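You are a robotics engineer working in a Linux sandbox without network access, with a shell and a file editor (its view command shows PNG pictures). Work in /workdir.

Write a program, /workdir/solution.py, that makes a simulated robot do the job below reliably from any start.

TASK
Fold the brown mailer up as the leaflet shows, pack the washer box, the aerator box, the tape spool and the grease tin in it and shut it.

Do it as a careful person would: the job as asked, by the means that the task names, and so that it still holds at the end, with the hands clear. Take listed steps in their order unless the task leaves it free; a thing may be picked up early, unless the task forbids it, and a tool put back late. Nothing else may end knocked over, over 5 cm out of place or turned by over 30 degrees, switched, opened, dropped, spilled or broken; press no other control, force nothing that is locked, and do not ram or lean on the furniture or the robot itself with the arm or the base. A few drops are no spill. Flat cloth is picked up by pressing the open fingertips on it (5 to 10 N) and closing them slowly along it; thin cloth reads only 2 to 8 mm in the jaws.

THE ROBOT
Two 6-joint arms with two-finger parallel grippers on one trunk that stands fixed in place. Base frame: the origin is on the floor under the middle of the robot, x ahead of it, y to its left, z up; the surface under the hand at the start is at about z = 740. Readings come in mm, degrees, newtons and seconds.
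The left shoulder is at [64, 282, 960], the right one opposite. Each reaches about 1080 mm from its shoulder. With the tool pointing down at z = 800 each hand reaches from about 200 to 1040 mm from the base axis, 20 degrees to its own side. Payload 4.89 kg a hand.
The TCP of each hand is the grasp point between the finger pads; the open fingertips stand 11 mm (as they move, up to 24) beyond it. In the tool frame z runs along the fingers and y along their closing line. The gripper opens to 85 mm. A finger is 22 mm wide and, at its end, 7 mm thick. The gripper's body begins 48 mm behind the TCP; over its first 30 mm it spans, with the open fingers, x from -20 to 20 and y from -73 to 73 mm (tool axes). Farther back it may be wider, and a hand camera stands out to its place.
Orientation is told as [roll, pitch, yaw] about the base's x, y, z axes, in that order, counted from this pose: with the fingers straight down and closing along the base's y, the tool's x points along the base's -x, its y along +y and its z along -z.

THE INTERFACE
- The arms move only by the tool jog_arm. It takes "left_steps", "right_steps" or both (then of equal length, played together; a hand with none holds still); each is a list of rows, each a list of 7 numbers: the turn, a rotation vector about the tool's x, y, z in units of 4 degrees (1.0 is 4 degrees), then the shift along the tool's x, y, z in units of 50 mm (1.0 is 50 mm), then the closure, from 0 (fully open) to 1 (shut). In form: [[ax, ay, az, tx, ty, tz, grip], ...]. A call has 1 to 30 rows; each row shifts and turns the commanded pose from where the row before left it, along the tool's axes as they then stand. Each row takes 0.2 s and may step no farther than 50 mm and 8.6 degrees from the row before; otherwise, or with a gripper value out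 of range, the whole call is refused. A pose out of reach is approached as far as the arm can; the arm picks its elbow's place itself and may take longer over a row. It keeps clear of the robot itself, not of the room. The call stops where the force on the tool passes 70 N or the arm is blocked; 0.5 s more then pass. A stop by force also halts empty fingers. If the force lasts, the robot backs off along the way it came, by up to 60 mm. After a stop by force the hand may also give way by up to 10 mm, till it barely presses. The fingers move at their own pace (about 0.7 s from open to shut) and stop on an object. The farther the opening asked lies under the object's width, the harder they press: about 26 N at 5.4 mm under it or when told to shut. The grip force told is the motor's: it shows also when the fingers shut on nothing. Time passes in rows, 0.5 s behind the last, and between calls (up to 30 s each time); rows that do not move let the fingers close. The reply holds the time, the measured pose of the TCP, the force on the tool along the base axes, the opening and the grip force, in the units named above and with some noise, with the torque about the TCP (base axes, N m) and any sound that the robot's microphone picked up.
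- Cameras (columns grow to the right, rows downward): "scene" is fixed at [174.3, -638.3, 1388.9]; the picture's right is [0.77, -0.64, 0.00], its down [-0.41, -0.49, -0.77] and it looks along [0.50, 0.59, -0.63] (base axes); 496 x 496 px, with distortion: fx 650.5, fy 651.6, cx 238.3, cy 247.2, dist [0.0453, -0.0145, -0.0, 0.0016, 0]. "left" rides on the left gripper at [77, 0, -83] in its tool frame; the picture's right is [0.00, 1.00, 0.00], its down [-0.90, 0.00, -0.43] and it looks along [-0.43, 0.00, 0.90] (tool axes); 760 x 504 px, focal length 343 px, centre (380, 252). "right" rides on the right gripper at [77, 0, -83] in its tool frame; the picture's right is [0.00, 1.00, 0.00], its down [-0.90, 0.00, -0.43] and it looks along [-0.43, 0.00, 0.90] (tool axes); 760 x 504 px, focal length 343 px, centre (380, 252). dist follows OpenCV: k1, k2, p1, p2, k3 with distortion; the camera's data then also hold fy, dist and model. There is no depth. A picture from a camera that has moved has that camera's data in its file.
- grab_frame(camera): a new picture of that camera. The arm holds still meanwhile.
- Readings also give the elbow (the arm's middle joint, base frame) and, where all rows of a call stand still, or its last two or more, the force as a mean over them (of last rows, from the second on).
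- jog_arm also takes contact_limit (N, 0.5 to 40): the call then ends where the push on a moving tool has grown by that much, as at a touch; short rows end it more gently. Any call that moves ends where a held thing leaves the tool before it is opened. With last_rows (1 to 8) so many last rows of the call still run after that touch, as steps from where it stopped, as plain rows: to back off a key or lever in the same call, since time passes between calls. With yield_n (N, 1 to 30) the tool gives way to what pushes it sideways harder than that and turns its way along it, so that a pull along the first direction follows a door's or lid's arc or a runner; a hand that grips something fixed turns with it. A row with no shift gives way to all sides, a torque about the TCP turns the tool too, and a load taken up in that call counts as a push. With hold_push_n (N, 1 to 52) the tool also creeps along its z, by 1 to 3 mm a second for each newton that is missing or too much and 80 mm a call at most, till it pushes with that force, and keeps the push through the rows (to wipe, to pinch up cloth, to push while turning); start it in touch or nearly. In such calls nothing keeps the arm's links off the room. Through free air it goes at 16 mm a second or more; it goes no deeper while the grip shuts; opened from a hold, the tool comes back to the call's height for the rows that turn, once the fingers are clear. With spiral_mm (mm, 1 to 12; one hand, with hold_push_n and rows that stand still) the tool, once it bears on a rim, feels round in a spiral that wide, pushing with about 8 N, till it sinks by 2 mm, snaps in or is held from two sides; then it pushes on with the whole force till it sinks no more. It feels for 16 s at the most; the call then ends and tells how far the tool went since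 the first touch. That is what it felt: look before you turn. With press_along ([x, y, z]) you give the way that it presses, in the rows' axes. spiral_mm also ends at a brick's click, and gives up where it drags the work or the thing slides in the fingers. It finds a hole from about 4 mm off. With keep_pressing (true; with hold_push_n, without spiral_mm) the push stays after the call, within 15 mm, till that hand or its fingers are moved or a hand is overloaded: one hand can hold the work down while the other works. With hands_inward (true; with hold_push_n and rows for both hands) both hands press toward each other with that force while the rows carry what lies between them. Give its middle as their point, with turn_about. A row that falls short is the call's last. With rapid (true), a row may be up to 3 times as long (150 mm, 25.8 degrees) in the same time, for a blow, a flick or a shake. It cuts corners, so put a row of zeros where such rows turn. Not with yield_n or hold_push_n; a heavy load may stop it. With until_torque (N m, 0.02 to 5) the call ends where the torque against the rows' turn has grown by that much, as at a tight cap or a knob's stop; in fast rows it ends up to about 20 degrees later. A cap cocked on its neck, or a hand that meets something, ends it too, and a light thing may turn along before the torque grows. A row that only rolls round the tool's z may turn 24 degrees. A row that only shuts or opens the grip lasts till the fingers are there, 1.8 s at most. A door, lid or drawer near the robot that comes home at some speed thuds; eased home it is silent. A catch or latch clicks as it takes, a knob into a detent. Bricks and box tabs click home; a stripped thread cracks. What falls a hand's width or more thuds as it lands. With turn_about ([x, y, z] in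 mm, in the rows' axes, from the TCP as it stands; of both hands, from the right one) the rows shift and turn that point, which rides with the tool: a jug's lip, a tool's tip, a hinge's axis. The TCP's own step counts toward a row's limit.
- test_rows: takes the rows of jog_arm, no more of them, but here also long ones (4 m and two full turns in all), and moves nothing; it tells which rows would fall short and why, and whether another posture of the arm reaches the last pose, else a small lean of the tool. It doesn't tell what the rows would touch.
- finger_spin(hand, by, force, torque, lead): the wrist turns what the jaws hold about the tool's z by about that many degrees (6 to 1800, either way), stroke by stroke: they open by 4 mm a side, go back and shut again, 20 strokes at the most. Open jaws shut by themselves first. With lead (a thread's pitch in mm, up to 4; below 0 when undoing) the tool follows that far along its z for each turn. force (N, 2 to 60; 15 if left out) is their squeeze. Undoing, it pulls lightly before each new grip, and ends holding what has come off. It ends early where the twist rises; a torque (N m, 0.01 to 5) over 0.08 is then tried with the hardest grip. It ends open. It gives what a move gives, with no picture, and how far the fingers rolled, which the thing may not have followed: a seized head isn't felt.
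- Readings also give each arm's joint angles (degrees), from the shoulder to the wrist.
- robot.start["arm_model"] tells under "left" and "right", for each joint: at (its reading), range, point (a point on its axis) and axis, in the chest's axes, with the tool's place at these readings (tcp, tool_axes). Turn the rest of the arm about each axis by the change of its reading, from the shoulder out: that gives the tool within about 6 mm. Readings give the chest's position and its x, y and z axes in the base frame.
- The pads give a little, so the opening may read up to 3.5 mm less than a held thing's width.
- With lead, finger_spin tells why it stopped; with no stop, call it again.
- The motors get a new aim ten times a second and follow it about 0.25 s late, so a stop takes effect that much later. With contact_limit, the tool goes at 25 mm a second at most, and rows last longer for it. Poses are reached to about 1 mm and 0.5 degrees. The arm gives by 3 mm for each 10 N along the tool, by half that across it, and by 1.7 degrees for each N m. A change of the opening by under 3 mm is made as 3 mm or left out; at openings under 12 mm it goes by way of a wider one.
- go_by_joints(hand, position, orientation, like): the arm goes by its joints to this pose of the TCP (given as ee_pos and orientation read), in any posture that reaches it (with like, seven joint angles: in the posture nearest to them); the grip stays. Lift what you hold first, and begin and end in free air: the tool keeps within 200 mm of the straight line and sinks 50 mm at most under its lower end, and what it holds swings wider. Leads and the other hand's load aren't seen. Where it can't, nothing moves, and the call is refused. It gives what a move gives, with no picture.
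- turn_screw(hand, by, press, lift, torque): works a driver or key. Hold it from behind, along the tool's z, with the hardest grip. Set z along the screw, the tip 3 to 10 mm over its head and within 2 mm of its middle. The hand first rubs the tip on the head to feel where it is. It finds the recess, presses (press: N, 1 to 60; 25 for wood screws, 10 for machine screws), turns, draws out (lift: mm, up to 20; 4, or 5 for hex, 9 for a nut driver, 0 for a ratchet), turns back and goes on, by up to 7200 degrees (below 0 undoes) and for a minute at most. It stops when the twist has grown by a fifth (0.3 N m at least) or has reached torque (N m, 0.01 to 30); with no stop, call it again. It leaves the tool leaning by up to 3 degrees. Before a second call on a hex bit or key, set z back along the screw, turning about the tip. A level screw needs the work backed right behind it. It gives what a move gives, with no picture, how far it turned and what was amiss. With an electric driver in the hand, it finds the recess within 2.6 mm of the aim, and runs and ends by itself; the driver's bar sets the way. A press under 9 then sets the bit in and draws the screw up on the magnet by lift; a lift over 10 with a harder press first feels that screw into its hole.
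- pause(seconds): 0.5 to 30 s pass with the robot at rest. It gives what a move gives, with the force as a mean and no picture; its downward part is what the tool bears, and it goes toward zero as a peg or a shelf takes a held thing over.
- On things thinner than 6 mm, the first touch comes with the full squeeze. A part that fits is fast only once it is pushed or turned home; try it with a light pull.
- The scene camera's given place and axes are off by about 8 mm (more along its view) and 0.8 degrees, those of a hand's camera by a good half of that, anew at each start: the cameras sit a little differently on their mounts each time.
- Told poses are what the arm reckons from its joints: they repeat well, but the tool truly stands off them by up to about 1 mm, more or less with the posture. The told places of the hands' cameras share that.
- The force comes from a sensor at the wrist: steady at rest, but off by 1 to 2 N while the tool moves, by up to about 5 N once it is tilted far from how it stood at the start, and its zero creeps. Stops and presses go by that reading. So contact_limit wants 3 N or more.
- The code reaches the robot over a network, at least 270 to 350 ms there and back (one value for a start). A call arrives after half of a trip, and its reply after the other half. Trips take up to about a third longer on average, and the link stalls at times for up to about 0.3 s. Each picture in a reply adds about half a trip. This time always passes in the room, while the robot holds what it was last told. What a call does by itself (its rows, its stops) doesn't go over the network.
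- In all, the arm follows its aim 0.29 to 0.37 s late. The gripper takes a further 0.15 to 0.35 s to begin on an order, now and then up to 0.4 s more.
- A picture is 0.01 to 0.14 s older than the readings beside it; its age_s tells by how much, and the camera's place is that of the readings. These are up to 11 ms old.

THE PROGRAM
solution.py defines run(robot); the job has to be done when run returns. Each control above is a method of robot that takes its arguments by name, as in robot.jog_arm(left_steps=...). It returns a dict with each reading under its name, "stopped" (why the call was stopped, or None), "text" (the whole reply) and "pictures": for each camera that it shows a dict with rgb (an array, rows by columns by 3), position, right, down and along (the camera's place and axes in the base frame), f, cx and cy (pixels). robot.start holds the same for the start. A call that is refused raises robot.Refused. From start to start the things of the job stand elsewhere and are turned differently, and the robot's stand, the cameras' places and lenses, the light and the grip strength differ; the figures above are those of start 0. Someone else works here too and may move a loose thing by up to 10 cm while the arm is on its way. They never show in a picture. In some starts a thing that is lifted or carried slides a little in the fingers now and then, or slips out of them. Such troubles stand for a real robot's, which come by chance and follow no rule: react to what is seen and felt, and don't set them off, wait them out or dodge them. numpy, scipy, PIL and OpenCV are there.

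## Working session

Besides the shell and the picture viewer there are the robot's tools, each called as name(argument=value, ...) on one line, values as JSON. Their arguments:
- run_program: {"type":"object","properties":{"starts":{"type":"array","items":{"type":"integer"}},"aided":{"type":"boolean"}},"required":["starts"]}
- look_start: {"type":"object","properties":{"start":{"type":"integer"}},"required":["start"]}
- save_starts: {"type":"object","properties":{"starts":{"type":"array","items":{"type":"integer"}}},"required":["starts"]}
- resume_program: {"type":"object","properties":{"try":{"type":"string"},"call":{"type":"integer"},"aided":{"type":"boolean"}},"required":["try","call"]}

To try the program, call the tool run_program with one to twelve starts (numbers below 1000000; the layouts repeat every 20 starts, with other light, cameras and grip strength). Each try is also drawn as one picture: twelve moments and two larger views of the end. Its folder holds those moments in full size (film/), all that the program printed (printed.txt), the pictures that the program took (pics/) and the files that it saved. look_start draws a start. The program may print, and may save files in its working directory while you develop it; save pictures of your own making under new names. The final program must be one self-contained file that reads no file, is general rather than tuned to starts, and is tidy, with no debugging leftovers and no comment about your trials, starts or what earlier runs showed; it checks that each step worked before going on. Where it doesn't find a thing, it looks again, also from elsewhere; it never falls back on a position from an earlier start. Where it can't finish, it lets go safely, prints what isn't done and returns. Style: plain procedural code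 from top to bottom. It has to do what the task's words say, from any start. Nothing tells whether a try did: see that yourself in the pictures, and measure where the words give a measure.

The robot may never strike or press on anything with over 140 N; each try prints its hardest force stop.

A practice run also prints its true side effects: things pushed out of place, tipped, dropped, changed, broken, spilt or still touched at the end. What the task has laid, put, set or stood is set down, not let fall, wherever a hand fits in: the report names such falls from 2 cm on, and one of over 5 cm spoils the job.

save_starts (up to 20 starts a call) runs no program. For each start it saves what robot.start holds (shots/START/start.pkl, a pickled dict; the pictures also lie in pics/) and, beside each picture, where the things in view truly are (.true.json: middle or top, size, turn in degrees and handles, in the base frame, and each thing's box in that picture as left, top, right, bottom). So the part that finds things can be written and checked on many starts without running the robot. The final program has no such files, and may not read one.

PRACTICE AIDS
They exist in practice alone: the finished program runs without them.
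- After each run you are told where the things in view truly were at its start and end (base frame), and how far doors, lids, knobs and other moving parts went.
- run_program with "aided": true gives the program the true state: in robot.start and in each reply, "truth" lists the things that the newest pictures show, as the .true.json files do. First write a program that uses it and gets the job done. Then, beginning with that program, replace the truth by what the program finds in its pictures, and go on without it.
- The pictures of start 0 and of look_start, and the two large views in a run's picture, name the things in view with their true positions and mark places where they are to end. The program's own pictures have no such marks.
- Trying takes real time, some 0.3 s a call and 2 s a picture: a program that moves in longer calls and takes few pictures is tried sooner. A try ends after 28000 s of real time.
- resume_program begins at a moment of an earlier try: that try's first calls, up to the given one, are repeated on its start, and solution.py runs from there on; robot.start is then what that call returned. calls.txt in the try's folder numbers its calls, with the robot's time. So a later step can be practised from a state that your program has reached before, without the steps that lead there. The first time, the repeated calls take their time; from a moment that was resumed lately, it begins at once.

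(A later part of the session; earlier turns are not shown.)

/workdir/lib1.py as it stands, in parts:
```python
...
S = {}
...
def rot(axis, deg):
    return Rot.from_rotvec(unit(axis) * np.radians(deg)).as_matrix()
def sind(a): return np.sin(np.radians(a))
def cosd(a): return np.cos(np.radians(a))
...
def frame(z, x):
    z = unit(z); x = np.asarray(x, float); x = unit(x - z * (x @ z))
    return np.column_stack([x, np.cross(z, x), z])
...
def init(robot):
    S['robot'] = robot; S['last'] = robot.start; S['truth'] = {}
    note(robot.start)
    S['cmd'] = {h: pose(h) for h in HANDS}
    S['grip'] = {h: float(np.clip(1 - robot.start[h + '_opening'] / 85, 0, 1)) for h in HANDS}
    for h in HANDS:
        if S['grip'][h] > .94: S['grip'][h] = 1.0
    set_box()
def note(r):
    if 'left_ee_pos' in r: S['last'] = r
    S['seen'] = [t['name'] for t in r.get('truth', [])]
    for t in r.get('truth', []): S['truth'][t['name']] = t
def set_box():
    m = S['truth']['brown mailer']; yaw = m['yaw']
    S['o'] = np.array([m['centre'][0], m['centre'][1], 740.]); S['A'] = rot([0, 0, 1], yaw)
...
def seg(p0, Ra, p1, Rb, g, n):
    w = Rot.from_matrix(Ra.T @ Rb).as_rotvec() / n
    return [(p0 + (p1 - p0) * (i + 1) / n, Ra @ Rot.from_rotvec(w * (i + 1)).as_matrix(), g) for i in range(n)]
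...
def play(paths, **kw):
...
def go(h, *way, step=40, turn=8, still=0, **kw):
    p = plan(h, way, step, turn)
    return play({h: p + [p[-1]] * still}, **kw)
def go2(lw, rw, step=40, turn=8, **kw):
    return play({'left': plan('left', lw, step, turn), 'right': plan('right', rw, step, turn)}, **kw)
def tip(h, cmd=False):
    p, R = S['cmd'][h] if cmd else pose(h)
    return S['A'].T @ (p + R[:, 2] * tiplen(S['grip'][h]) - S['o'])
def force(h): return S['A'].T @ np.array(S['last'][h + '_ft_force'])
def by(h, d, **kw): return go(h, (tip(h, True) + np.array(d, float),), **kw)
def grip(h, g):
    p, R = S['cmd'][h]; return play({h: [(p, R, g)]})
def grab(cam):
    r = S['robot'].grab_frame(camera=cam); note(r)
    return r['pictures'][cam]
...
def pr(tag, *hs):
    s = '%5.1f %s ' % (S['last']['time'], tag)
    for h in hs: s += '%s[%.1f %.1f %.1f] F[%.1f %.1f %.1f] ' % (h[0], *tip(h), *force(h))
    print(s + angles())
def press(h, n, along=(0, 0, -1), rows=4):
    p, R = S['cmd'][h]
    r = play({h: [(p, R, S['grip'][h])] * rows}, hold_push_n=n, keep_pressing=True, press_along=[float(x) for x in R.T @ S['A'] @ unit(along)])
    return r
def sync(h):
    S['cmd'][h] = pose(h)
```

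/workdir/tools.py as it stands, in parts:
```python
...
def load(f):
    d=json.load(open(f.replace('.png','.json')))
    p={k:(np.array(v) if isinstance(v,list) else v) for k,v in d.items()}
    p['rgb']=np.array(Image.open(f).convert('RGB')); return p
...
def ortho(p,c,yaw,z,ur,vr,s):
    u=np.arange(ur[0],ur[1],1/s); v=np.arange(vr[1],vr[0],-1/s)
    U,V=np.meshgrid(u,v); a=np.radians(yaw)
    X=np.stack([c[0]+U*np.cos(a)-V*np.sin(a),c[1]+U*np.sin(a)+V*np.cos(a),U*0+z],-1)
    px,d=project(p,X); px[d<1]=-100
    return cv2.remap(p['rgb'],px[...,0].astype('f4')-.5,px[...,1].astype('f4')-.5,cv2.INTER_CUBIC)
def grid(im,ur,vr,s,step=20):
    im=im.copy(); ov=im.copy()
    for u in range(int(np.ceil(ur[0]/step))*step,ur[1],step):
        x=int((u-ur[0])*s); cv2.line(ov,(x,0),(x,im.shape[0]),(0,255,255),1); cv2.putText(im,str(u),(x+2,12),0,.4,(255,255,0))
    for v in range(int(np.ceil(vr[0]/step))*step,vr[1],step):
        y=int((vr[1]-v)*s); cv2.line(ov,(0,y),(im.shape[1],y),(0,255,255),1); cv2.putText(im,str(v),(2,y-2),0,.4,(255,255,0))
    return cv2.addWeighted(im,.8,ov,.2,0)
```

run_program(starts=[14], aided=true)

```text
start 14: the program ran to its end; ended at 43 s after 24 calls; force stops 0; side effects: parcel is still touched; picture: runs/008_start14/film.png
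truly, at the start (base frame, mm): brown mailer middle [521.0, 36.0, 741.0], turned -84.0 degrees; washer box middle [528.0, 307.0, 749.0], turned -152.0 degrees; brown mailer inside top [525.0, 37.0, 743.0], turned -84.0 degrees; aerator box middle [674.0, -140.0, 749.0], turned -18.0 degrees; tape spool middle [753.0, 242.0, 748.0], turned -133.0 degrees; grease tin middle [483.0, -329.0, 748.0], turned -41.0 degrees; brown mailer right inner wall middle [541.0, -152.0, 741.0], turned to 0.0 degrees (shut 90.0, open 0.0); brown mailer right wall top middle [537.0, -118.0, 741.0], turned to 0.0 degrees (shut 90.0, open 0.0); brown mailer right outer wall middle [534.0, -83.0, 741.0], turned to -0.0 degrees (shut 90.0, open 0.0); brown mailer right front ear middle [446.0, -82.0, 741.0], turned to -0.0 degrees (shut 90.0, open 0.0); brown mailer right back ear middle [619.0, -64.0, 741.0], turned to 0.0 degrees (shut 90.0, open 0.0); brown mailer right lid wing middle [705.0, -45.0, 741.0], turned to 0.0 degrees (shut 90.0, open 0.0); brown mailer front wall middle [433.0, 27.0, 741.0], turned to 0.0 degrees (shut 90.0, open 0.0); brown mailer left lid wing middle [683.0, 155.0, 741.0], turned to 0.0 degrees (shut 90.0, open 0.0); brown mailer left inner wall middle [500.0, 224.0, 741.0], turned to 0.0 degrees (shut 90.0, open 0.0); brown mailer back wall middle [608.0, 46.0, 741.0], turned to -0.0 degrees (shut 90.0, open 0.0)
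truly, at the end (base frame, mm): brown mailer middle [524.0, 36.0, 741.0], turned -83.0 degrees; brown mailer inside top [528.0, 37.0, 743.0], turned -83.0 degrees; aerator box middle [674.0, -140.0, 749.0], turned -18.0 degrees; tape spool middle [753.0, 242.0, 748.0], turned -133.0 degrees; grease tin middle [483.0, -329.0, 748.0], turned -41.0 degrees; brown mailer left outer wall middle [509.0, 155.0, 742.0], turned to 0.0 degrees (shut 90.0, open 0.0); brown mailer left back ear middle [596.0, 156.0, 742.0], turned to 0.0 degrees (shut 90.0, open 0.0); brown mailer back wall middle [611.0, 47.0, 741.0], turned to 0.0 degrees (shut 90.0, open 0.0); brown mailer front wall middle [437.0, 25.0, 742.0], turned to 0.0 degrees (shut 90.0, open 0.0); brown mailer right front ear middle [451.0, -84.0, 742.0], turned to -0.0 degrees (shut 90.0, open 0.0); brown mailer left wall top middle [505.0, 190.0, 742.0], turned to -0.0 degrees (shut 90.0, open 0.0); brown mailer left front ear middle [424.0, 135.0, 742.0], turned to 0.0 degrees (shut 90.0, open 0.0); brown mailer left inner wall middle [500.0, 224.0, 742.0], turned to -0.0 degrees (shut 90.0, open 0.0); brown mailer left lid wing middle [685.0, 157.0, 741.0], turned to 0.0 degrees (shut 90.0, open 0.0); brown mailer lid middle [697.0, 58.0, 742.0], turned to -0.0 degrees (shut 90.0, open 0.0); brown mailer right outer wall middle [539.0, -83.0, 742.0], turned to 0.0 degrees (shut 90.0, open 0.0)
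truly, parts that move: brown mailer right inner wall turns from 90 (shut) to 0 (open) degrees: 0 at the start, 0 to 0 on the way, 0 at the end; brown mailer right wall top turns from 90 (shut) to 0 (open) degrees: 0 at the start, 0 to 0 on the way, 0 at the end; brown mailer right outer wall turns from 90 (shut) to 0 (open) degrees: -0 at the start, -0 to -0 on the way, 0 at the end; brown mailer right front ear turns from 90 (shut) to 0 (open) degrees: -0 at the start, -0 to -0 on the way, -0 at the end; brown mailer right back ear turns from 90 (shut) to 0 (open) degrees: 0 at the start, 0 to 0 on the way, 0 at the end; brown mailer right lid wing turns from 90 (shut) to 0 (open) degrees: 0 at the start, 0 to 0 on the way, 0 at the end; brown mailer front wall turns from 90 (shut) to 0 (open) degrees: 0 at the start, 0 to 7.4 on the way, 0 at the end; brown mailer left lid wing turns from 90 (shut) to 0 (open) degrees: 0 at the start, 0 to 0 on the way, 0 at the end
  6.4 press l[-49.9 29.7 3.1] F[-2.4 -6.2 24.6]  | box 521 36 741 y-84 t0
  8.4 touch r[55.4 -133.9 0.1] F[0.3 0.7 -0.3] l[-49.9 29.7 3.1] F[-2.1 -5.9 24.7]  | box 521 36 741 y-84 t0
 12.6 push r[55.3 -125.2 0.1] F[1.0 -3.0 0.0]  | box 521 36 741 y-84 t0
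 14.2 push r[55.4 -124.4 0.0] F[2.4 -4.6 0.9]  | box 521 36 741 y-84 t0
 15.7 push r[56.0 -123.3 0.0] F[2.4 -5.5 1.2]  | box 522 36 741 y-83 t0
 17.3 push r[56.1 -122.4 0.1] F[3.2 -7.3 1.8]  | box 523 36 741 y-83 t0
 18.8 push r[56.6 -121.7 -0.1] F[3.5 -8.5 2.2]  | box 523 36 741 y-83 t0
 21.5 arc 5 r[56.5 -121.1 3.6] F[3.8 -6.9 -1.3] FW=3 | box 523 36 741 y-83 t0
 23.7 arc 10 r[56.4 -120.7 8.1] F[3.6 -6.3 -1.4] FW=7 | box 524 36 741 y-83 t0
 25.9 arc 15 r[55.3 -116.8 14.2] F[0.3 -0.3 0.1]  | box 524 36 741 y-83 t0
 28.0 arc 20 r[55.0 -115.7 18.4] F[0.3 0.9 0.0]  | box 524 36 741 y-83 t0
 30.2 arc 25 r[54.5 -113.9 23.2] F[0.5 -0.2 -0.5]  | box 524 36 741 y-83 t0
 32.4 arc 30 r[54.9 -112.2 27.9] F[0.4 0.4 0.3]  | box 524 36 741 y-83 t0
 35.2 arc 40 r[55.4 -107.0 36.5] F[0.1 0.2 -0.6]  | box 524 36 741 y-83 t0
 38.0 arc 50 r[55.4 -100.9 43.2] F[0.1 -0.0 -0.5]  | box 524 36 741 y-83 t0
 41.5 rel r[54.9 -130.8 43.5] F[0.4 0.1 0.3]  | box 524 36 741 y-83 t0
```

```bash
cd /workdir && cat > g2.py <<'EOF'
from tools import *
ims=[]
for s in range(20):
    acc=None
    for c in ['scene','left','right']:
        p=load(f'shots/{s}/pics/000_{c}.png')
        if c!='scene': p['rgb'][320:,:280]=0; p['rgb'][320:,500:]=0
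        o=ortho(p,(0,0),-90,740,(-650,650),(200,1200),.3)
        o=np.clip(o*(110/max(o[o.sum(2)>0].mean(),1)),0,255).astype('u1')
        if acc is None: acc=o
        else:
            m=o.sum(2)>0; acc[m]=o[m]
    acc=grid(acc,(-650,650),(200,1200),.3,200); cv2.putText(acc,str(s),(350,290),0,.7,(255,255,255),2); ims.append(acc[:300,:390])
Image.fromarray(np.vstack([np.hstack(ims[i*5:i*5+5]) for i in range(4)])).save('v/a.png')
EOF
python3 g2.py
```

```text
(no output)
```

View /workdir/v/a.png

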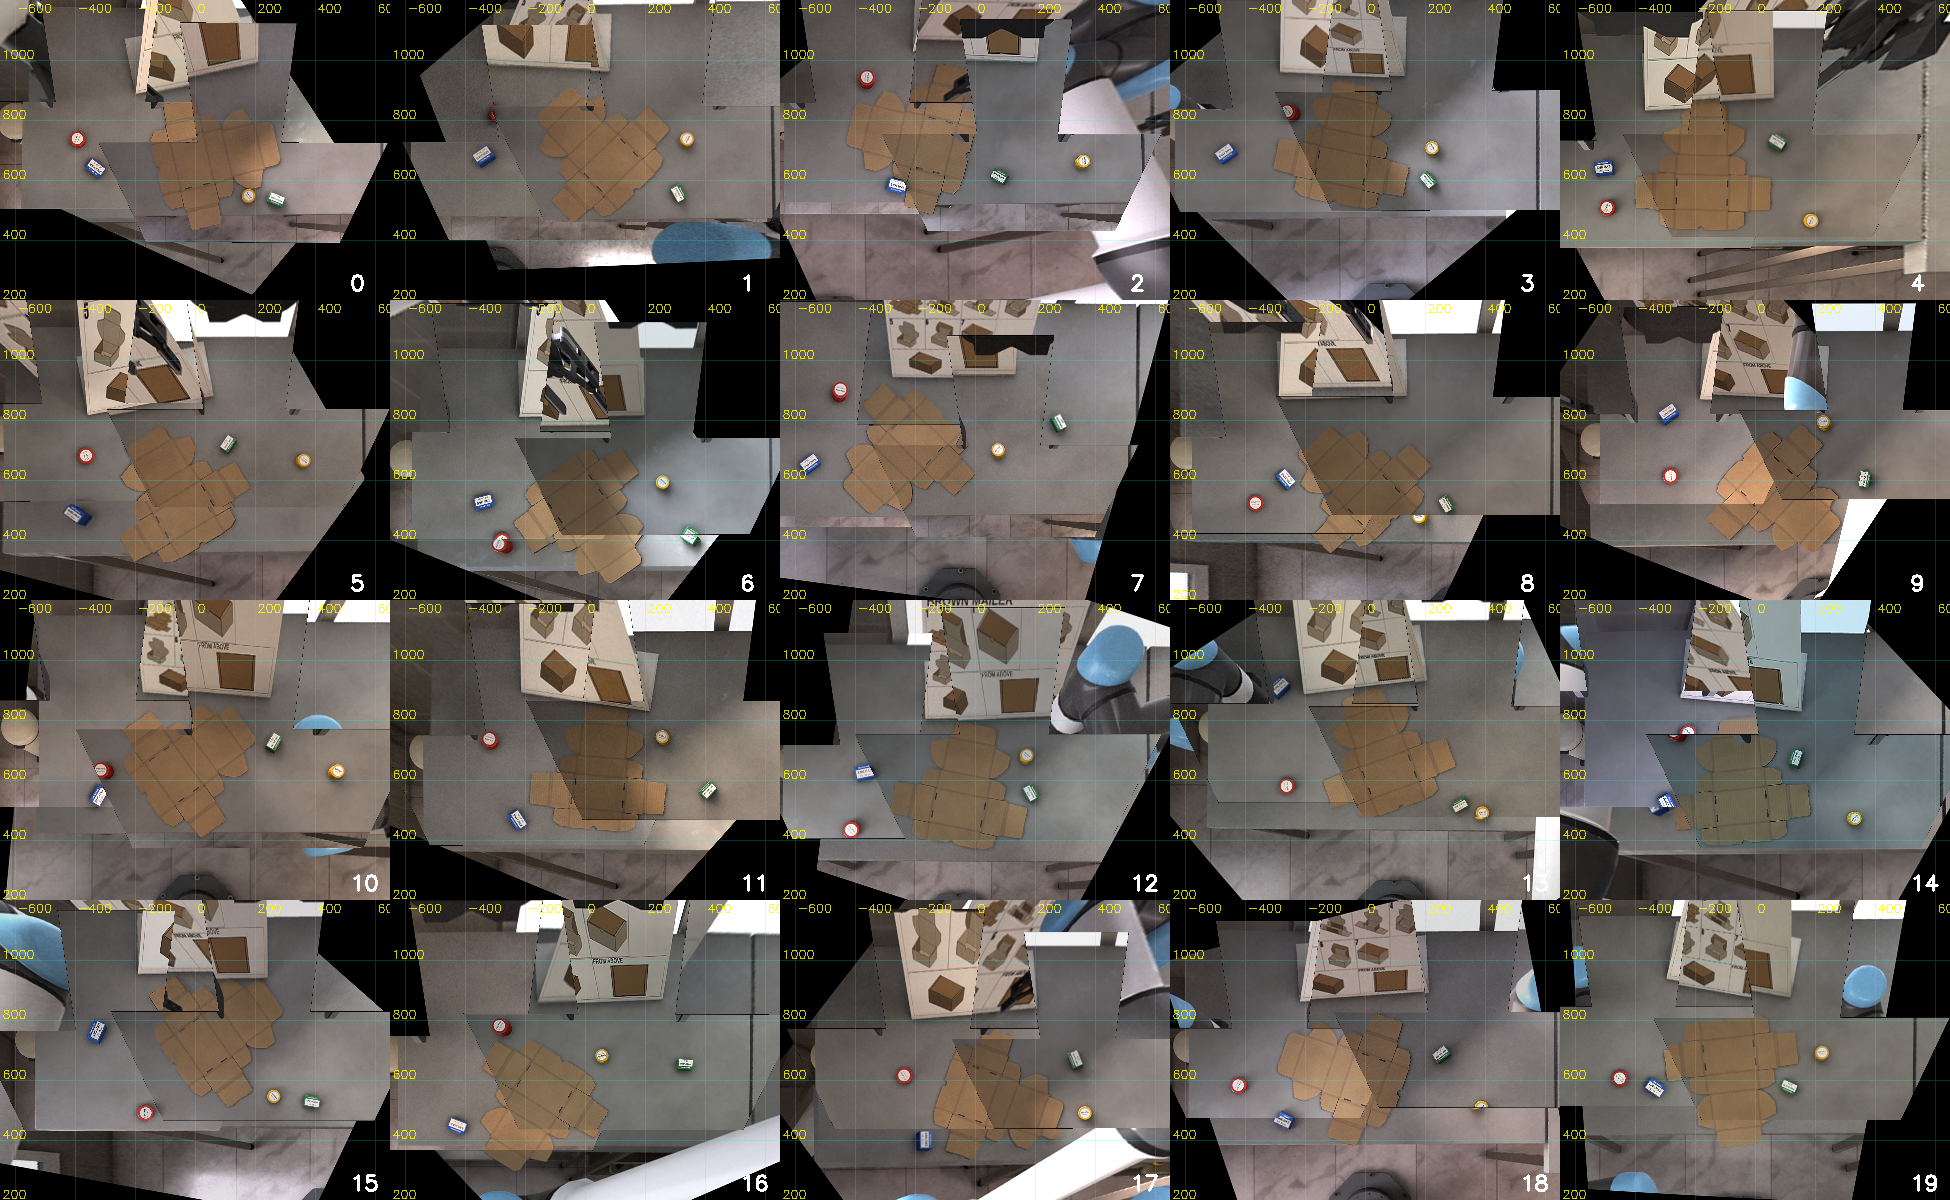

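```bash
cd /workdir && cat > g3.py <<'EOF'
import json,numpy as np
from scipy.optimize import least_squares
D=[]
for s in range(20):
    th={}
    for c in ['scene','right','left']:
        for t in json.load(open(f'shots/{s}/pics/000_{c}.true.json'))['things']: th[t['name']]=t
    D.append(th)
acc={}
for th in D:
    m=th['brown mailer']; a=np.radians(m['yaw']); A=np.array([[np.cos(a),-np.sin(a)],[np.sin(a),np.cos(a)]])
    for n,t in th.items():
        for k in ['pivot','centre','top']:
            if k in t and n.startswith('brown'): acc.setdefault((n,k),[]).append(A.T@(np.array(t[k][:2])-m['centre'][:2]))
for k,v in sorted(acc.items()): print(k,len(v),np.mean(v,0).round(1),np.std(v,0).round(1))
EOF
python3 g3.py
cat > e4.py <<'EOF'
def fw(): return S['truth']['brown mailer front wall']['now']
def run(robot):
    init(robot)
    RL = frame([sind(20), 0, -cosd(20)], [0, -1, 0])
    go('left', ([-50, 30, 60], RL, 1), ([-50, 30, 7], RL, 1))
    press('left', 25); pr('press', 'left')
    H = np.array([0, -57, 1.5])
    grab('scene')
    for lean, want in [(4, 5), (12, 5), (20, 7)]:
        set_box()
        RR = frame([0, sind(lean), -cosd(lean)], [1, 0, 0])
        off = np.array([0, cosd(lean), sind(lean)]) * 42.5
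        go('right', (np.array([50, -126, 50]) + off, RR, 0), (np.array([50, -126, 4 + 7 * sind(lean)]) + off, RR, 0))
        by('right', [0, 0, -8], step=1.5, contact_limit=3); print('pad edge', (tip('right') - off).round(1))
        by('right', [0, 5, 0], step=1, still=2)
        for i in range(8):
            if force('right')[1] < -want: break
            by('right', [0, 1.5, 0], still=2)
        pr('push', 'right'); print('pad edge', (tip('right') - off).round(1))
        t1 = tip('right', True) - off
        for a in [5, 10, 15, 20, 30, 40]:
            go('right', (H + rot([1, 0, 0], -a) @ (t1 - H) + off,), step=1.5, still=2); pr('arc %d' % a, 'right')
            if fw() < a - 8: break
        by('right', [0, -25, 0], step=4); by('right', [0, 0, 50]); pr('rel', 'right')
        if fw() > 8: break
    else:
        return
    grab('left')
    a0 = fw()
    RR = frame([0, sind(35), -cosd(35)], [1, 0, 0])
    go('right', ([50, -150, 80], RR, 1), ([50, -150, 6], RR, 1))
    go('right', ([50, -115, 6],), step=4); pr('wedge', 'right')
    def at(a, r=45, n=-9): return H + [50, 0, 0] + rot([1, 0, 0], -a) @ [0, -r, n]
    go('right', *[(at(a),) for a in range(20, 61, 10)], step=4, still=2); pr('pushed', 'right')
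    RR = frame([0, 0, -1], [1, 0, 0])
    for top in [60, 90, 110, 130, 150]:
        go('right', *[(at(a, 52), RR) for a in range(top - 30, top + 1, 10) if a >= 60], step=5, still=2); pr('pushed %d' % top, 'right')
        go('right', *[(at(a, 52), RR) for a in range(top, max(top - 61, 29), -10)], step=8); pr('  back', 'right')
        if top in (90, 130):
            note(robot.pause(seconds=10)); pr('  10 s')
    by('right', [0, -30, 60])
    grab('scene'); grab('left')
    note(robot.pause(seconds=20)); pr('  20 s')
EOF
cat lib1.py e4.py > solution.py
```

```text
('brown mailer', 'centre') 20 [0. 0.] [0. 0.]
('brown mailer back wall', 'centre') 10 [-0.3 88.2] [0.6 0.4]
('brown mailer back wall', 'pivot') 10 [ 0.  56.7] [0.4 0.3]
('brown mailer front wall', 'centre') 10 [ -0.2 -87.7] [0.5 0.5]
('brown mailer front wall', 'pivot') 10 [ -0.4 -56.5] [0.4 0.4]
('brown mailer inside', 'top') 20 [-0.3  4. ] [0.4 0.2]
('brown mailer left back ear', 'centre') 15 [-110.1   86.7] [0.5 0.5]
('brown mailer left back ear', 'pivot') 15 [-84.9  88.9] [0.5 0.5]
('brown mailer left front ear', 'centre') 13 [-110.2  -86.5] [0.4 0.7]
('brown mailer left front ear', 'pivot') 13 [-85.2 -88.5] [0.7 0.5]
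('brown mailer left inner wall', 'centre') 15 [-1.893e+02  1.000e-01] [0.3 1. ]
('brown mailer left inner wall', 'pivot') 15 [-1.583e+02  1.000e-01] [0.3 0.9]
('brown mailer left lid wing', 'centre') 13 [-100.1  174.6] [1.  0.7]
('brown mailer left lid wing', 'pivot') 13 [-77.2 172.9] [0.9 0.5]
('brown mailer left outer wall', 'centre') 14 [-120.2    0.2] [0.3 0.8]
('brown mailer left outer wall', 'pivot') 14 [-88.6   0.1] [0.4 0.4]
('brown mailer left wall top', 'centre') 13 [-155.2    0.2] [0.3 1.1]
('brown mailer left wall top', 'pivot') 13 [-151.5    0.2] [0.4 0.9]
('brown mailer lid', 'centre') 11 [  0.3 174.5] [0.8 0.5]
('brown mailer lid', 'pivot') 11 [ -0.  119.5] [0.7 0.4]
('brown mailer right back ear', 'centre') 10 [109.7  86.7] [0.6 0.8]
('brown mailer right back ear', 'pivot') 10 [84.7 88.6] [0.5 0.7]
('brown mailer right front ear', 'centre') 13 [109.5 -87. ] [0.6 0.6]
('brown mailer right front ear', 'pivot') 13 [ 84.7 -89. ] [0.6 0.5]
('brown mailer right inner wall', 'centre') 15 [188.9  -0.4] [0.4 0.9]
('brown mailer right inner wall', 'pivot') 15 [ 1.578e+02 -1.000e-01] [0.3 0.9]
('brown mailer right lid wing', 'centre') 9 [ 99.9 175. ] [0.8 0.6]
('brown mailer right lid wing', 'pivot') 9 [ 76.8 172.8] [0.9 0.6]
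('brown mailer right outer wall', 'centre') 15 [119.9  -0.4] [0.3 0.6]
('brown mailer right outer wall', 'pivot') 15 [88.1 -0.3] [0.3 0.5]
('brown mailer right wall top', 'centre') 16 [154.6  -0.3] [0.3 0.7]
('brown mailer right wall top', 'pivot') 16 [151.1  -0.3] [0.3 0.8]
('brown mailer tuck flap', 'centre') 8 [-2.000e-01  2.572e+02] [1.3 0.4]
('brown mailer tuck flap', 'pivot') 8 [-1.000e-01  2.291e+02] [1.1 0.3]
```

run_program(starts=[14], aided=true)

```text
start 14: the program ran to its end; ended at 78 s after 40 calls; force stops 0; side effects: parcel is still touched; picture: runs/009_start14/film.png
truly, at the start (base frame, mm): brown mailer middle [521.0, 36.0, 741.0], turned -84.0 degrees; washer box middle [528.0, 307.0, 749.0], turned -152.0 degrees; brown mailer inside top [525.0, 37.0, 743.0], turned -84.0 degrees; aerator box middle [674.0, -140.0, 749.0], turned -18.0 degrees; tape spool middle [753.0, 242.0, 748.0], turned -133.0 degrees; grease tin middle [483.0, -329.0, 748.0], turned -41.0 degrees; brown mailer right inner wall middle [541.0, -152.0, 741.0], turned to 0.0 degrees (shut 90.0, open 0.0); brown mailer right wall top middle [537.0, -118.0, 741.0], turned to 0.0 degrees (shut 90.0, open 0.0); brown mailer right outer wall middle [534.0, -83.0, 741.0], turned to -0.0 degrees (shut 90.0, open 0.0); brown mailer right front ear middle [446.0, -82.0, 741.0], turned to -0.0 degrees (shut 90.0, open 0.0); brown mailer right back ear middle [619.0, -64.0, 741.0], turned to 0.0 degrees (shut 90.0, open 0.0); brown mailer right lid wing middle [705.0, -45.0, 741.0], turned to 0.0 degrees (shut 90.0, open 0.0); brown mailer front wall middle [433.0, 27.0, 741.0], turned to 0.0 degrees (shut 90.0, open 0.0); brown mailer left lid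 wing middle [683.0, 155.0, 741.0], turned to 0.0 degrees (shut 90.0, open 0.0); brown mailer left inner wall middle [500.0, 224.0, 741.0], turned to 0.0 degrees (shut 90.0, open 0.0); brown mailer back wall middle [608.0, 46.0, 741.0], turned to -0.0 degrees (shut 90.0, open 0.0)
truly, at the end (base frame, mm): brown mailer middle [524.0, 36.0, 741.0], turned -83.0 degrees; washer box middle [528.0, 307.0, 749.0], turned -152.0 degrees; brown mailer inside top [528.0, 36.0, 743.0], turned -83.0 degrees; aerator box middle [674.0, -140.0, 749.0], turned -18.0 degrees; tape spool middle [753.0, 242.0, 748.0], turned -133.0 degrees; grease tin middle [483.0, -329.0, 748.0], turned -41.0 degrees; brown mailer left outer wall middle [509.0, 155.0, 742.0], turned to 0.0 degrees (shut 90.0, open 0.0); brown mailer left back ear middle [596.0, 156.0, 742.0], turned to 0.0 degrees (shut 90.0, open 0.0); brown mailer back wall middle [611.0, 47.0, 741.0], turned to 0.0 degrees (shut 90.0, open 0.0); brown mailer front wall middle [437.0, 25.0, 742.0], turned to -0.0 degrees (shut 90.0, open 0.0); brown mailer right front ear middle [451.0, -84.0, 742.0], turned to -0.0 degrees (shut 90.0, open 0.0); brown mailer left wall top middle [504.0, 190.0, 742.0], turned to -0.0 degrees (shut 90.0, open 0.0); brown mailer left front ear middle [424.0, 134.0, 742.0], turned to 0.0 degrees (shut 90.0, open 0.0); brown mailer left inner wall middle [500.0, 224.0, 742.0], turned to -0.0 degrees (shut 90.0, open 0.0); brown mailer right outer wall middle [538.0, -83.0, 742.0], turned to 0.0 degrees (shut 90.0, open 0.0); brown mailer left lid wing middle [685.0, 157.0, 742.0], turned to 0.0 degrees (shut 90.0, open 0.0)
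truly, parts that move: brown mailer right inner wall turns from 90 (shut) to 0 (open) degrees: 0 at the start, 0 to 0 on the way, 0 at the end; brown mailer right wall top turns from 90 (shut) to 0 (open) degrees: 0 at the start, 0 to 0 on the way, -0 at the end; brown mailer right outer wall turns from 90 (shut) to 0 (open) degrees: -0 at the start, -0 to -0 on the way, 0 at the end; brown mailer right front ear turns from 90 (shut) to 0 (open) degrees: -0 at the start, -0 to -0 on the way, -0 at the end; brown mailer right back ear turns from 90 (shut) to 0 (open) degrees: 0 at the start, 0 to 0 on the way, 0 at the end; brown mailer right lid wing turns from 90 (shut) to 0 (open) degrees: 0 at the start, 0 to 0 on the way, 0 at the end; brown mailer front wall turns from 90 (shut) to 0 (open) degrees: 0 at the start, 0 to 8.1 on the way, -0 at the end; brown mailer left lid wing turns from 90 (shut) to 0 (open) degrees: 0 at the start, 0 to 0 on the way, 0 at the end
  5.0 press l[-49.7 29.5 3.3] F[-2.5 -5.9 24.3]  | box 521 36 741 y-84 t0
pad edge [  50.2 -126.8    0.4]
 19.6 push r[50.0 -76.3 2.6] F[2.3 -6.9 3.9]  | box 521 36 741 y-84 t0
pad edge [  50.  -118.7   -0.3]
 21.8 arc 5 r[50.4 -75.5 6.3] F[1.6 -4.4 -1.1] FW=3 | box 522 36 741 y-84 t0
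 24.0 arc 10 r[49.9 -73.6 13.0] F[-0.2 0.1 -0.7]  | box 522 36 741 y-84 t0
 27.8 rel r[50.8 -99.3 62.6] F[0.3 0.9 -0.4]  | box 522 36 741 y-84 t0
pad edge [  49.7 -126.3    0.8]
 40.0 push r[50.9 -75.6 9.2] F[1.3 -6.1 1.0]  | box 523 36 741 y-83 t0
pad edge [  50.9 -117.2    0.4]
 42.1 arc 5 r[50.8 -75.0 13.8] F[1.9 -4.0 -1.4] FW=4 | box 523 36 741 y-83 t0
 44.3 arc 10 r[50.4 -74.0 18.7] F[1.3 -3.3 -1.1] FW=8 | box 523 36 741 y-83 t0
 46.5 arc 15 r[50.1 -71.3 25.2] F[-0.0 -0.1 -0.5]  | box 524 36 741 y-83 t0
 51.1 rel r[50.2 -97.0 74.9] F[-0.3 0.1 -0.4]  | box 524 36 741 y-83 t0
pad edge [  49.8 -126.2    1.7]
 70.0 push r[50.0 -70.7 18.1] F[-0.1 -2.6 5.6]  | box 524 36 741 y-83 t0
pad edge [  50.  -110.6    3.6]
 72.2 arc 5 r[50.3 -69.4 20.8] F[-0.4 0.2 0.0]  | box 524 36 741 y-83 t0
 74.4 arc 10 r[50.3 -68.6 25.2] F[-0.3 0.6 0.0]  | box 524 36 741 y-83 t0
 78.1 rel r[50.0 -94.2 75.1] F[-0.1 1.1 -1.0]  | box 524 36 741 y-83 t0
```

```bash
cd /workdir && cat > e5.py <<'EOF'
def fw(): return S['truth']['brown mailer front wall']['now']
def run(robot):
    init(robot)
    grab('scene')
    RD = frame([0, 0, -1], [0, -1, 0])
    go('left', ([0, 0, 60], RD, 0), ([0, 0, 6], RD, 0))
    by('left', [0, 0, -8], step=1.5, contact_limit=3); pr('touch', 'left')
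    by('left', [0, 0, -3.5], still=2); pr('press', 'left')
    t = tip('left', True)
    go('left', (t, rot([0, 0, 1], -20) @ RD), turn=3); pr('turn -20', 'left'); print(S['last']['left_ft_torque'])
    go('left', (t, rot([0, 0, 1], -6) @ RD), turn=3); pr('turn -6', 'left'); print(S['last']['left_ft_torque'])
    p, R = S['cmd']['left']
    play({'left': seg(p, R, p + [-105, 0, 0], R, 0, 15)}); pr('drag', 'left')
    by('left', [0, 0, 30]); set_box()
    RL = frame([sind(20), 0, -cosd(20)], [0, -1, 0])
    go('left', ([-50, 30, 30], RL, 1), ([-50, 30, 7], RL, 1))
    press('left', 20); pr('press', 'left')
    H = np.array([0, -56.5, 1.5])
    RR = frame([0, sind(35), -cosd(35)], [1, 0, 0])
    go('right', ([50, -150, 80], RR, 1), ([50, -150, -15], RR, 1), ([50, -118, -15], RR, 1))
    def at(a, r=45, n=-7): return H + [50, 0, 0] + rot([1, 0, 0], -a) @ [0, -r, n]
    go('right', (at(0, 50),), step=4, still=2); pr('under', 'right')
    for top in [15, 30, 45]:
        go('right', *[(at(a, 50), RR) for a in range(0, top + 1, 5)], step=5, still=2); pr('pushed %d' % top, 'right')
        go('right', *[(at(a, 50), RR) for a in range(top, -1, -15)], step=10); pr('  back', 'right')
    go('right', *[(at(a, 50), RR) for a in range(0, 46, 15)], step=10)
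    RR = frame([0, sind(10), -cosd(10)], [1, 0, 0])
    for top in [60, 90, 110, 130, 150]:
        go('right', *[(at(a, 52), RR) for a in range(top - 30, top + 1, 10) if a >= 50], step=6, still=2); pr('pushed %d' % top, 'right')
        go('right', *[(at(a, 52), RR) for a in range(top, max(top - 76, 29), -15)], step=15); pr('  back', 'right')
        if top in (90, 130):
            note(robot.pause(seconds=5)); pr('  5 s')
    by('right', [0, -30, 60])
    grab('scene'); grab('left')
    note(robot.pause(seconds=15)); pr('  15 s')
EOF
cat lib1.py e5.py > solution.py
```

```text
(no output)
```

run_program(starts=[14], aided=true)

```text
start 14: the program ran to its end; ended at 103 s after 35 calls; force stops 0; side effects: parcel is still touched; picture: runs/010_start14/film.png
truly, at the start (base frame, mm): brown mailer middle [521.0, 36.0, 741.0], turned -84.0 degrees; washer box middle [528.0, 307.0, 749.0], turned -152.0 degrees; brown mailer inside top [525.0, 37.0, 743.0], turned -84.0 degrees; aerator box middle [674.0, -140.0, 749.0], turned -18.0 degrees; tape spool middle [753.0, 242.0, 748.0], turned -133.0 degrees; grease tin middle [483.0, -329.0, 748.0], turned -41.0 degrees; brown mailer right inner wall middle [541.0, -152.0, 741.0], turned to 0.0 degrees (shut 90.0, open 0.0); brown mailer right wall top middle [537.0, -118.0, 741.0], turned to 0.0 degrees (shut 90.0, open 0.0); brown mailer right outer wall middle [534.0, -83.0, 741.0], turned to -0.0 degrees (shut 90.0, open 0.0); brown mailer right front ear middle [446.0, -82.0, 741.0], turned to -0.0 degrees (shut 90.0, open 0.0); brown mailer right back ear middle [619.0, -64.0, 741.0], turned to 0.0 degrees (shut 90.0, open 0.0); brown mailer right lid wing middle [705.0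, -45.0, 741.0], turned to 0.0 degrees (shut 90.0, open 0.0); brown mailer front wall middle [433.0, 27.0, 741.0], turned to 0.0 degrees (shut 90.0, open 0.0); brown mailer left lid wing middle [683.0, 155.0, 741.0], turned to 0.0 degrees (shut 90.0, open 0.0); brown mailer left inner wall middle [500.0, 224.0, 741.0], turned to 0.0 degrees (shut 90.0, open 0.0); brown mailer back wall middle [608.0, 46.0, 741.0], turned to -0.0 degrees (shut 90.0, open 0.0)
truly, at the end (base frame, mm): brown mailer middle [445.0, 36.0, 741.0], turned -80.0 degrees; brown mailer inside top [449.0, 37.0, 743.0], turned -80.0 degrees; aerator box middle [674.0, -140.0, 749.0], turned -18.0 degrees; tape spool middle [753.0, 242.0, 748.0], turned -133.0 degrees; grease tin middle [483.0, -329.0, 748.0], turned -41.0 degrees; brown mailer left outer wall middle [424.0, 154.0, 742.0], turned to 0.8 degrees (shut 90.0, open 0.0); brown mailer left back ear middle [511.0, 160.0, 742.0], turned to 0.8 degrees (shut 90.0, open 0.0); brown mailer back wall middle [532.0, 52.0, 742.0], turned to 0.0 degrees (shut 90.0, open 0.0); brown mailer left wall top middle [418.0, 188.0, 742.0], turned to -0.0 degrees (shut 90.0, open 0.0); brown mailer left front ear middle [341.0, 129.0, 742.0], turned to 0.2 degrees (shut 90.0, open 0.0); brown mailer front wall middle [359.0, 20.0, 742.0], turned to 1.4 degrees (shut 90.0, open 0.0); brown mailer left inner wall middle [412.0, 222.0, 743.0], turned to -0.0 degrees (shut 90.0, open 0.0); brown mailer right front ear middle [380.0, -88.0, 742.0], turned to 0.3 degrees (shut 90.0, open 0.0); brown mailer left lid wing middle [600.0, 166.0, 742.0], turned to 0.6 degrees (shut 90.0, open 0.0); brown mailer lid middle [617.0, 67.0, 742.0], turned to -0.0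 degrees (shut 90.0, open 0.0); brown mailer right back ear middle [550.0, -57.0, 742.0], turned to 0.0 degrees (shut 90.0, open 0.0)
truly, parts that move: brown mailer right inner wall turns from 90 (shut) to 0 (open) degrees: 0 at the start, 0 to 0 on the way, 0 at the end; brown mailer right wall top turns from 90 (shut) to 0 (open) degrees: 0 at the start, 0 to 0 on the way, -0 at the end; brown mailer right outer wall turns from 90 (shut) to 0 (open) degrees: -0 at the start, -0 to 0.2 on the way, 0.1 at the end; brown mailer right front ear turns from 90 (shut) to 0 (open) degrees: -0 at the start, -0 to 0.3 on the way, 0.3 at the end; brown mailer right back ear turns from 90 (shut) to 0 (open) degrees: 0 at the start, 0 to 0 on the way, 0 at the end; brown mailer right lid wing turns from 90 (shut) to 0 (open) degrees: 0 at the start, 0 to 0 on the way, 0 at the end; brown mailer front wall turns from 90 (shut) to 0 (open) degrees: 0 at the start, -5.2 to 28.9 on the way, 1.4 at the end; brown mailer left lid wing turns from 90 (shut) to 0 (open) degrees: 0 at the start, 0 to 0.7 on the way, 0.6 at the end
  6.0 touch l[0.5 -0.4 3.2] F[-0.5 -0.0 0.2]  | box 521 36 741 y-84 t0
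  7.5 press l[0.5 -0.3 3.0] F[-1.6 -1.5 6.6]  | box 521 36 741 y-84 t0
  9.9 turn -20 l[0.3 0.2 2.9] F[-0.3 -0.7 6.0]  | box 520 36 741 y-84 t0
[-0.02, 0.05, 0.17]
 11.9 turn -6 l[0.4 0.6 3.0] F[-1.3 0.9 8.2]  | box 520 36 741 y-84 t0
[0.08, 0.0, -0.19]
 15.9 drag l[-10.5 -103.3 2.5] F[-0.1 3.2 6.1]  | box 435 35 741 y-84 t0
 20.6 press l[-50.5 30.0 3.1] F[-1.6 -4.8 20.0]  | box 435 35 741 y-84 t0
 27.1 under r[52.4 -110.7 -5.8] F[6.0 -10.7 -2.4] FW=8 | box 445 37 741 y-81 t0
 29.4 pushed 15 r[49.9 -108.5 6.3] F[0.8 -2.3 -3.5] FW=19 | box 445 37 741 y-81 t0
 31.0   back r[51.0 -110.1 -5.4] F[4.1 -9.8 1.2] FW=8 | box 446 37 741 y-81 t0
 33.7 pushed 30 r[49.7 -104.5 19.1] F[-0.3 -1.9 -2.7] FW=28 | box 446 37 741 y-81 t0
 35.7   back r[50.9 -110.3 -5.1] F[3.1 -11.1 0.8] FW=6 | box 446 37 741 y-80 t0
 39.0 pushed 45 r[49.7 -97.0 32.3] F[-1.1 1.3 -0.2] FW=9 | box 446 37 741 y-80 t0
 41.4   back r[49.5 -106.8 -2.7] F[-0.4 1.4 5.9] FW=-5 | box 446 37 743 y-80 t1
 46.3 pushed 60 r[49.7 -88.7 43.4] F[0.3 -0.0 -0.7] FW=1 | box 446 37 741 y-80 t0
 48.0   back r[49.9 -105.2 22.3] F[0.5 0.8 0.2] FW=1 | box 446 37 741 y-80 t0
 51.6 pushed 90 r[49.9 -63.5 53.9] F[-0.8 0.5 0.5] FW=1 | box 446 36 741 y-80 t0
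 53.6   back r[49.4 -105.2 22.3] F[-0.4 0.7 -0.1] FW=1 | box 446 36 741 y-80 t0
 59.4   5 s FW=1 | box 446 36 741 y-80 t0
 63.5 pushed 110 r[49.7 -45.1 54.0] F[0.4 0.8 0.2] FW=1 | box 446 36 741 y-80 t0
 65.7   back r[50.0 -103.2 26.5] F[-0.4 0.6 -0.1] FW=1 | box 446 36 741 y-80 t0
 70.3 pushed 130 r[49.6 -27.9 45.8] F[0.3 0.2 0.3] FW=1 | box 446 36 741 y-80 t0
 72.5   back r[49.7 -92.0 40.2] F[-0.6 0.7 0.0] FW=1 | box 446 36 741 y-80 t0
 78.3   5 s FW=1 | box 446 36 741 y-80 t0
 82.8 pushed 150 r[49.6 -14.9 33.2] F[0.3 0.5 0.2] FW=1 | box 446 36 741 y-80 t0
 85.0   back r[49.8 -76.6 50.3] F[0.1 0.3 0.1] FW=1 | box 446 36 741 y-80 t0
103.2   15 s FW=1 | box 445 36 741 y-80 t0
```

```bash
cd /workdir && cat > e6.py <<'EOF'
def fw(): return S['truth']['brown mailer front wall']['now']
def run(robot):
    init(robot)
    xe = {521: 365, 504: 325}[int(S['o'][0])]
    RLc = frame([0, 0, -1], [-1, 0, 0]); RRc = frame([0, 0, -1], [1, 0, 0])
    c = np.array([140 + 11, -59 - 7, 0.]); m = np.array([1, -1, 0.]); up = np.array([0, 0, 1.])
    go2([(-(c + 5 * m) + 60 * up, RLc, 1), (-(c + 5 * m) + .7 * up,)], [(c + 5 * m + 60 * up, RRc, 1), (c + 5 * m + .7 * up,)], step=30)
    go2([(-(c + .5 * m) + .7 * up,)], [(c + .5 * m + .7 * up,)], step=2); pr('caged', 'left', 'right')
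    grab('scene')
    S['o'] = np.array([xe + 64., 0, 740]); S['A'] = rot([0, 0, 1], -90)
    go2([(-(c + .5 * m) + .7 * up, RLc)], [(c + .5 * m + .7 * up, RRc)], step=8); pr('moved', 'left', 'right')
    go2([(-(c + 5 * m) + .7 * up,), (-(c + 5 * m) + 70 * up,)], [(c + 5 * m + .7 * up,), (c + 5 * m + 70 * up,)]); set_box()
    RL = frame([sind(20), 0, -cosd(20)], [0, -1, 0])
    H = np.array([0, -56.5, 1.5])
    def hand(a, lean, w, depth=25):
        # lower pad touches the wall's edge, the wall at angle a
        R = frame([0, sind(lean), -cosd(lean)], [1, 0, 0])
        e = H + [45, 0, 0] + rot([1, 0, 0], -a) @ [0, -63, -1.5]
        return (e + R[:, 2] * depth + np.array([0, cosd(lean), sind(lean)]) * w / 2, R, 1 - w / 85)
    go2([([-50, 20, 30], RL, 1), ([-50, 20, 7], RL, 1)], [(hand(0, 40, 60)[0] + [0, -30, 70], *hand(0, 40, 60)[1:])])
    press('left', 20); pr('press', 'left')
    t, R, g = hand(0, 40, 60)
    go('right', (t + [0, -28, -10], R, g), (t + [0, 0, -10], R, g), step=12); pr('under', 'right')
    go('right', *[hand(a, 40, 60) for a in range(0, 51, 5)], step=6); pr('lifted', 'right')
    go('right', *[hand(50, 40, w) for w in (50, 40, 30, 20, 10, 3)], step=2.5); grip('right', 1); pr('pinched', 'right'); print(S['last']['right_opening'])
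    grab('scene')
    def held(a, g=1):
        return (H + [45, 0, 0] + rot([1, 0, 0], -a) @ [0, -38, 0], frame(rot([1, 0, 0], -a) @ [0, 1, 0], [1, 0, 0]), g)
    a0 = 50
    for top in [70, 90, 112, 130]:
        go('right', *[held(a) for a in np.linspace(a0, top, 8)], turn=6, still=2); pr('folded %d' % top, 'right'); print(S['last']['right_ft_torque'])
        a0 = top - 22
        go('right', *[held(a) for a in np.linspace(top, a0, 4)], held(a0, .4), still=3); pr('  free', 'right')
        if top == 112: note(robot.pause(seconds=10)); pr('  10 s')
        go('right', held(a0), still=3)
    go('right', *[held(a) for a in np.linspace(a0, 70, 8)], still=2); pr('unfolded 70', 'right')
    go('right', *[held(a) for a in np.linspace(70, 90, 4)], held(90, .4), still=3); pr('  free', 'right')
    go('right', held(90), still=3)
    sync('left'); by('left', [0, 0, 100])
    go('right', *[held(a) for a in np.linspace(90, 72, 5)], still=2); pr('tilt', 'right')
    grab('scene'); grab('left'); print({n: t['centre'] for n, t in S['truth'].items() if 'lid' in n or 'tuck' in n})
EOF
cat lib1.py e6.py > solution.py
```

```text
(no output)
```

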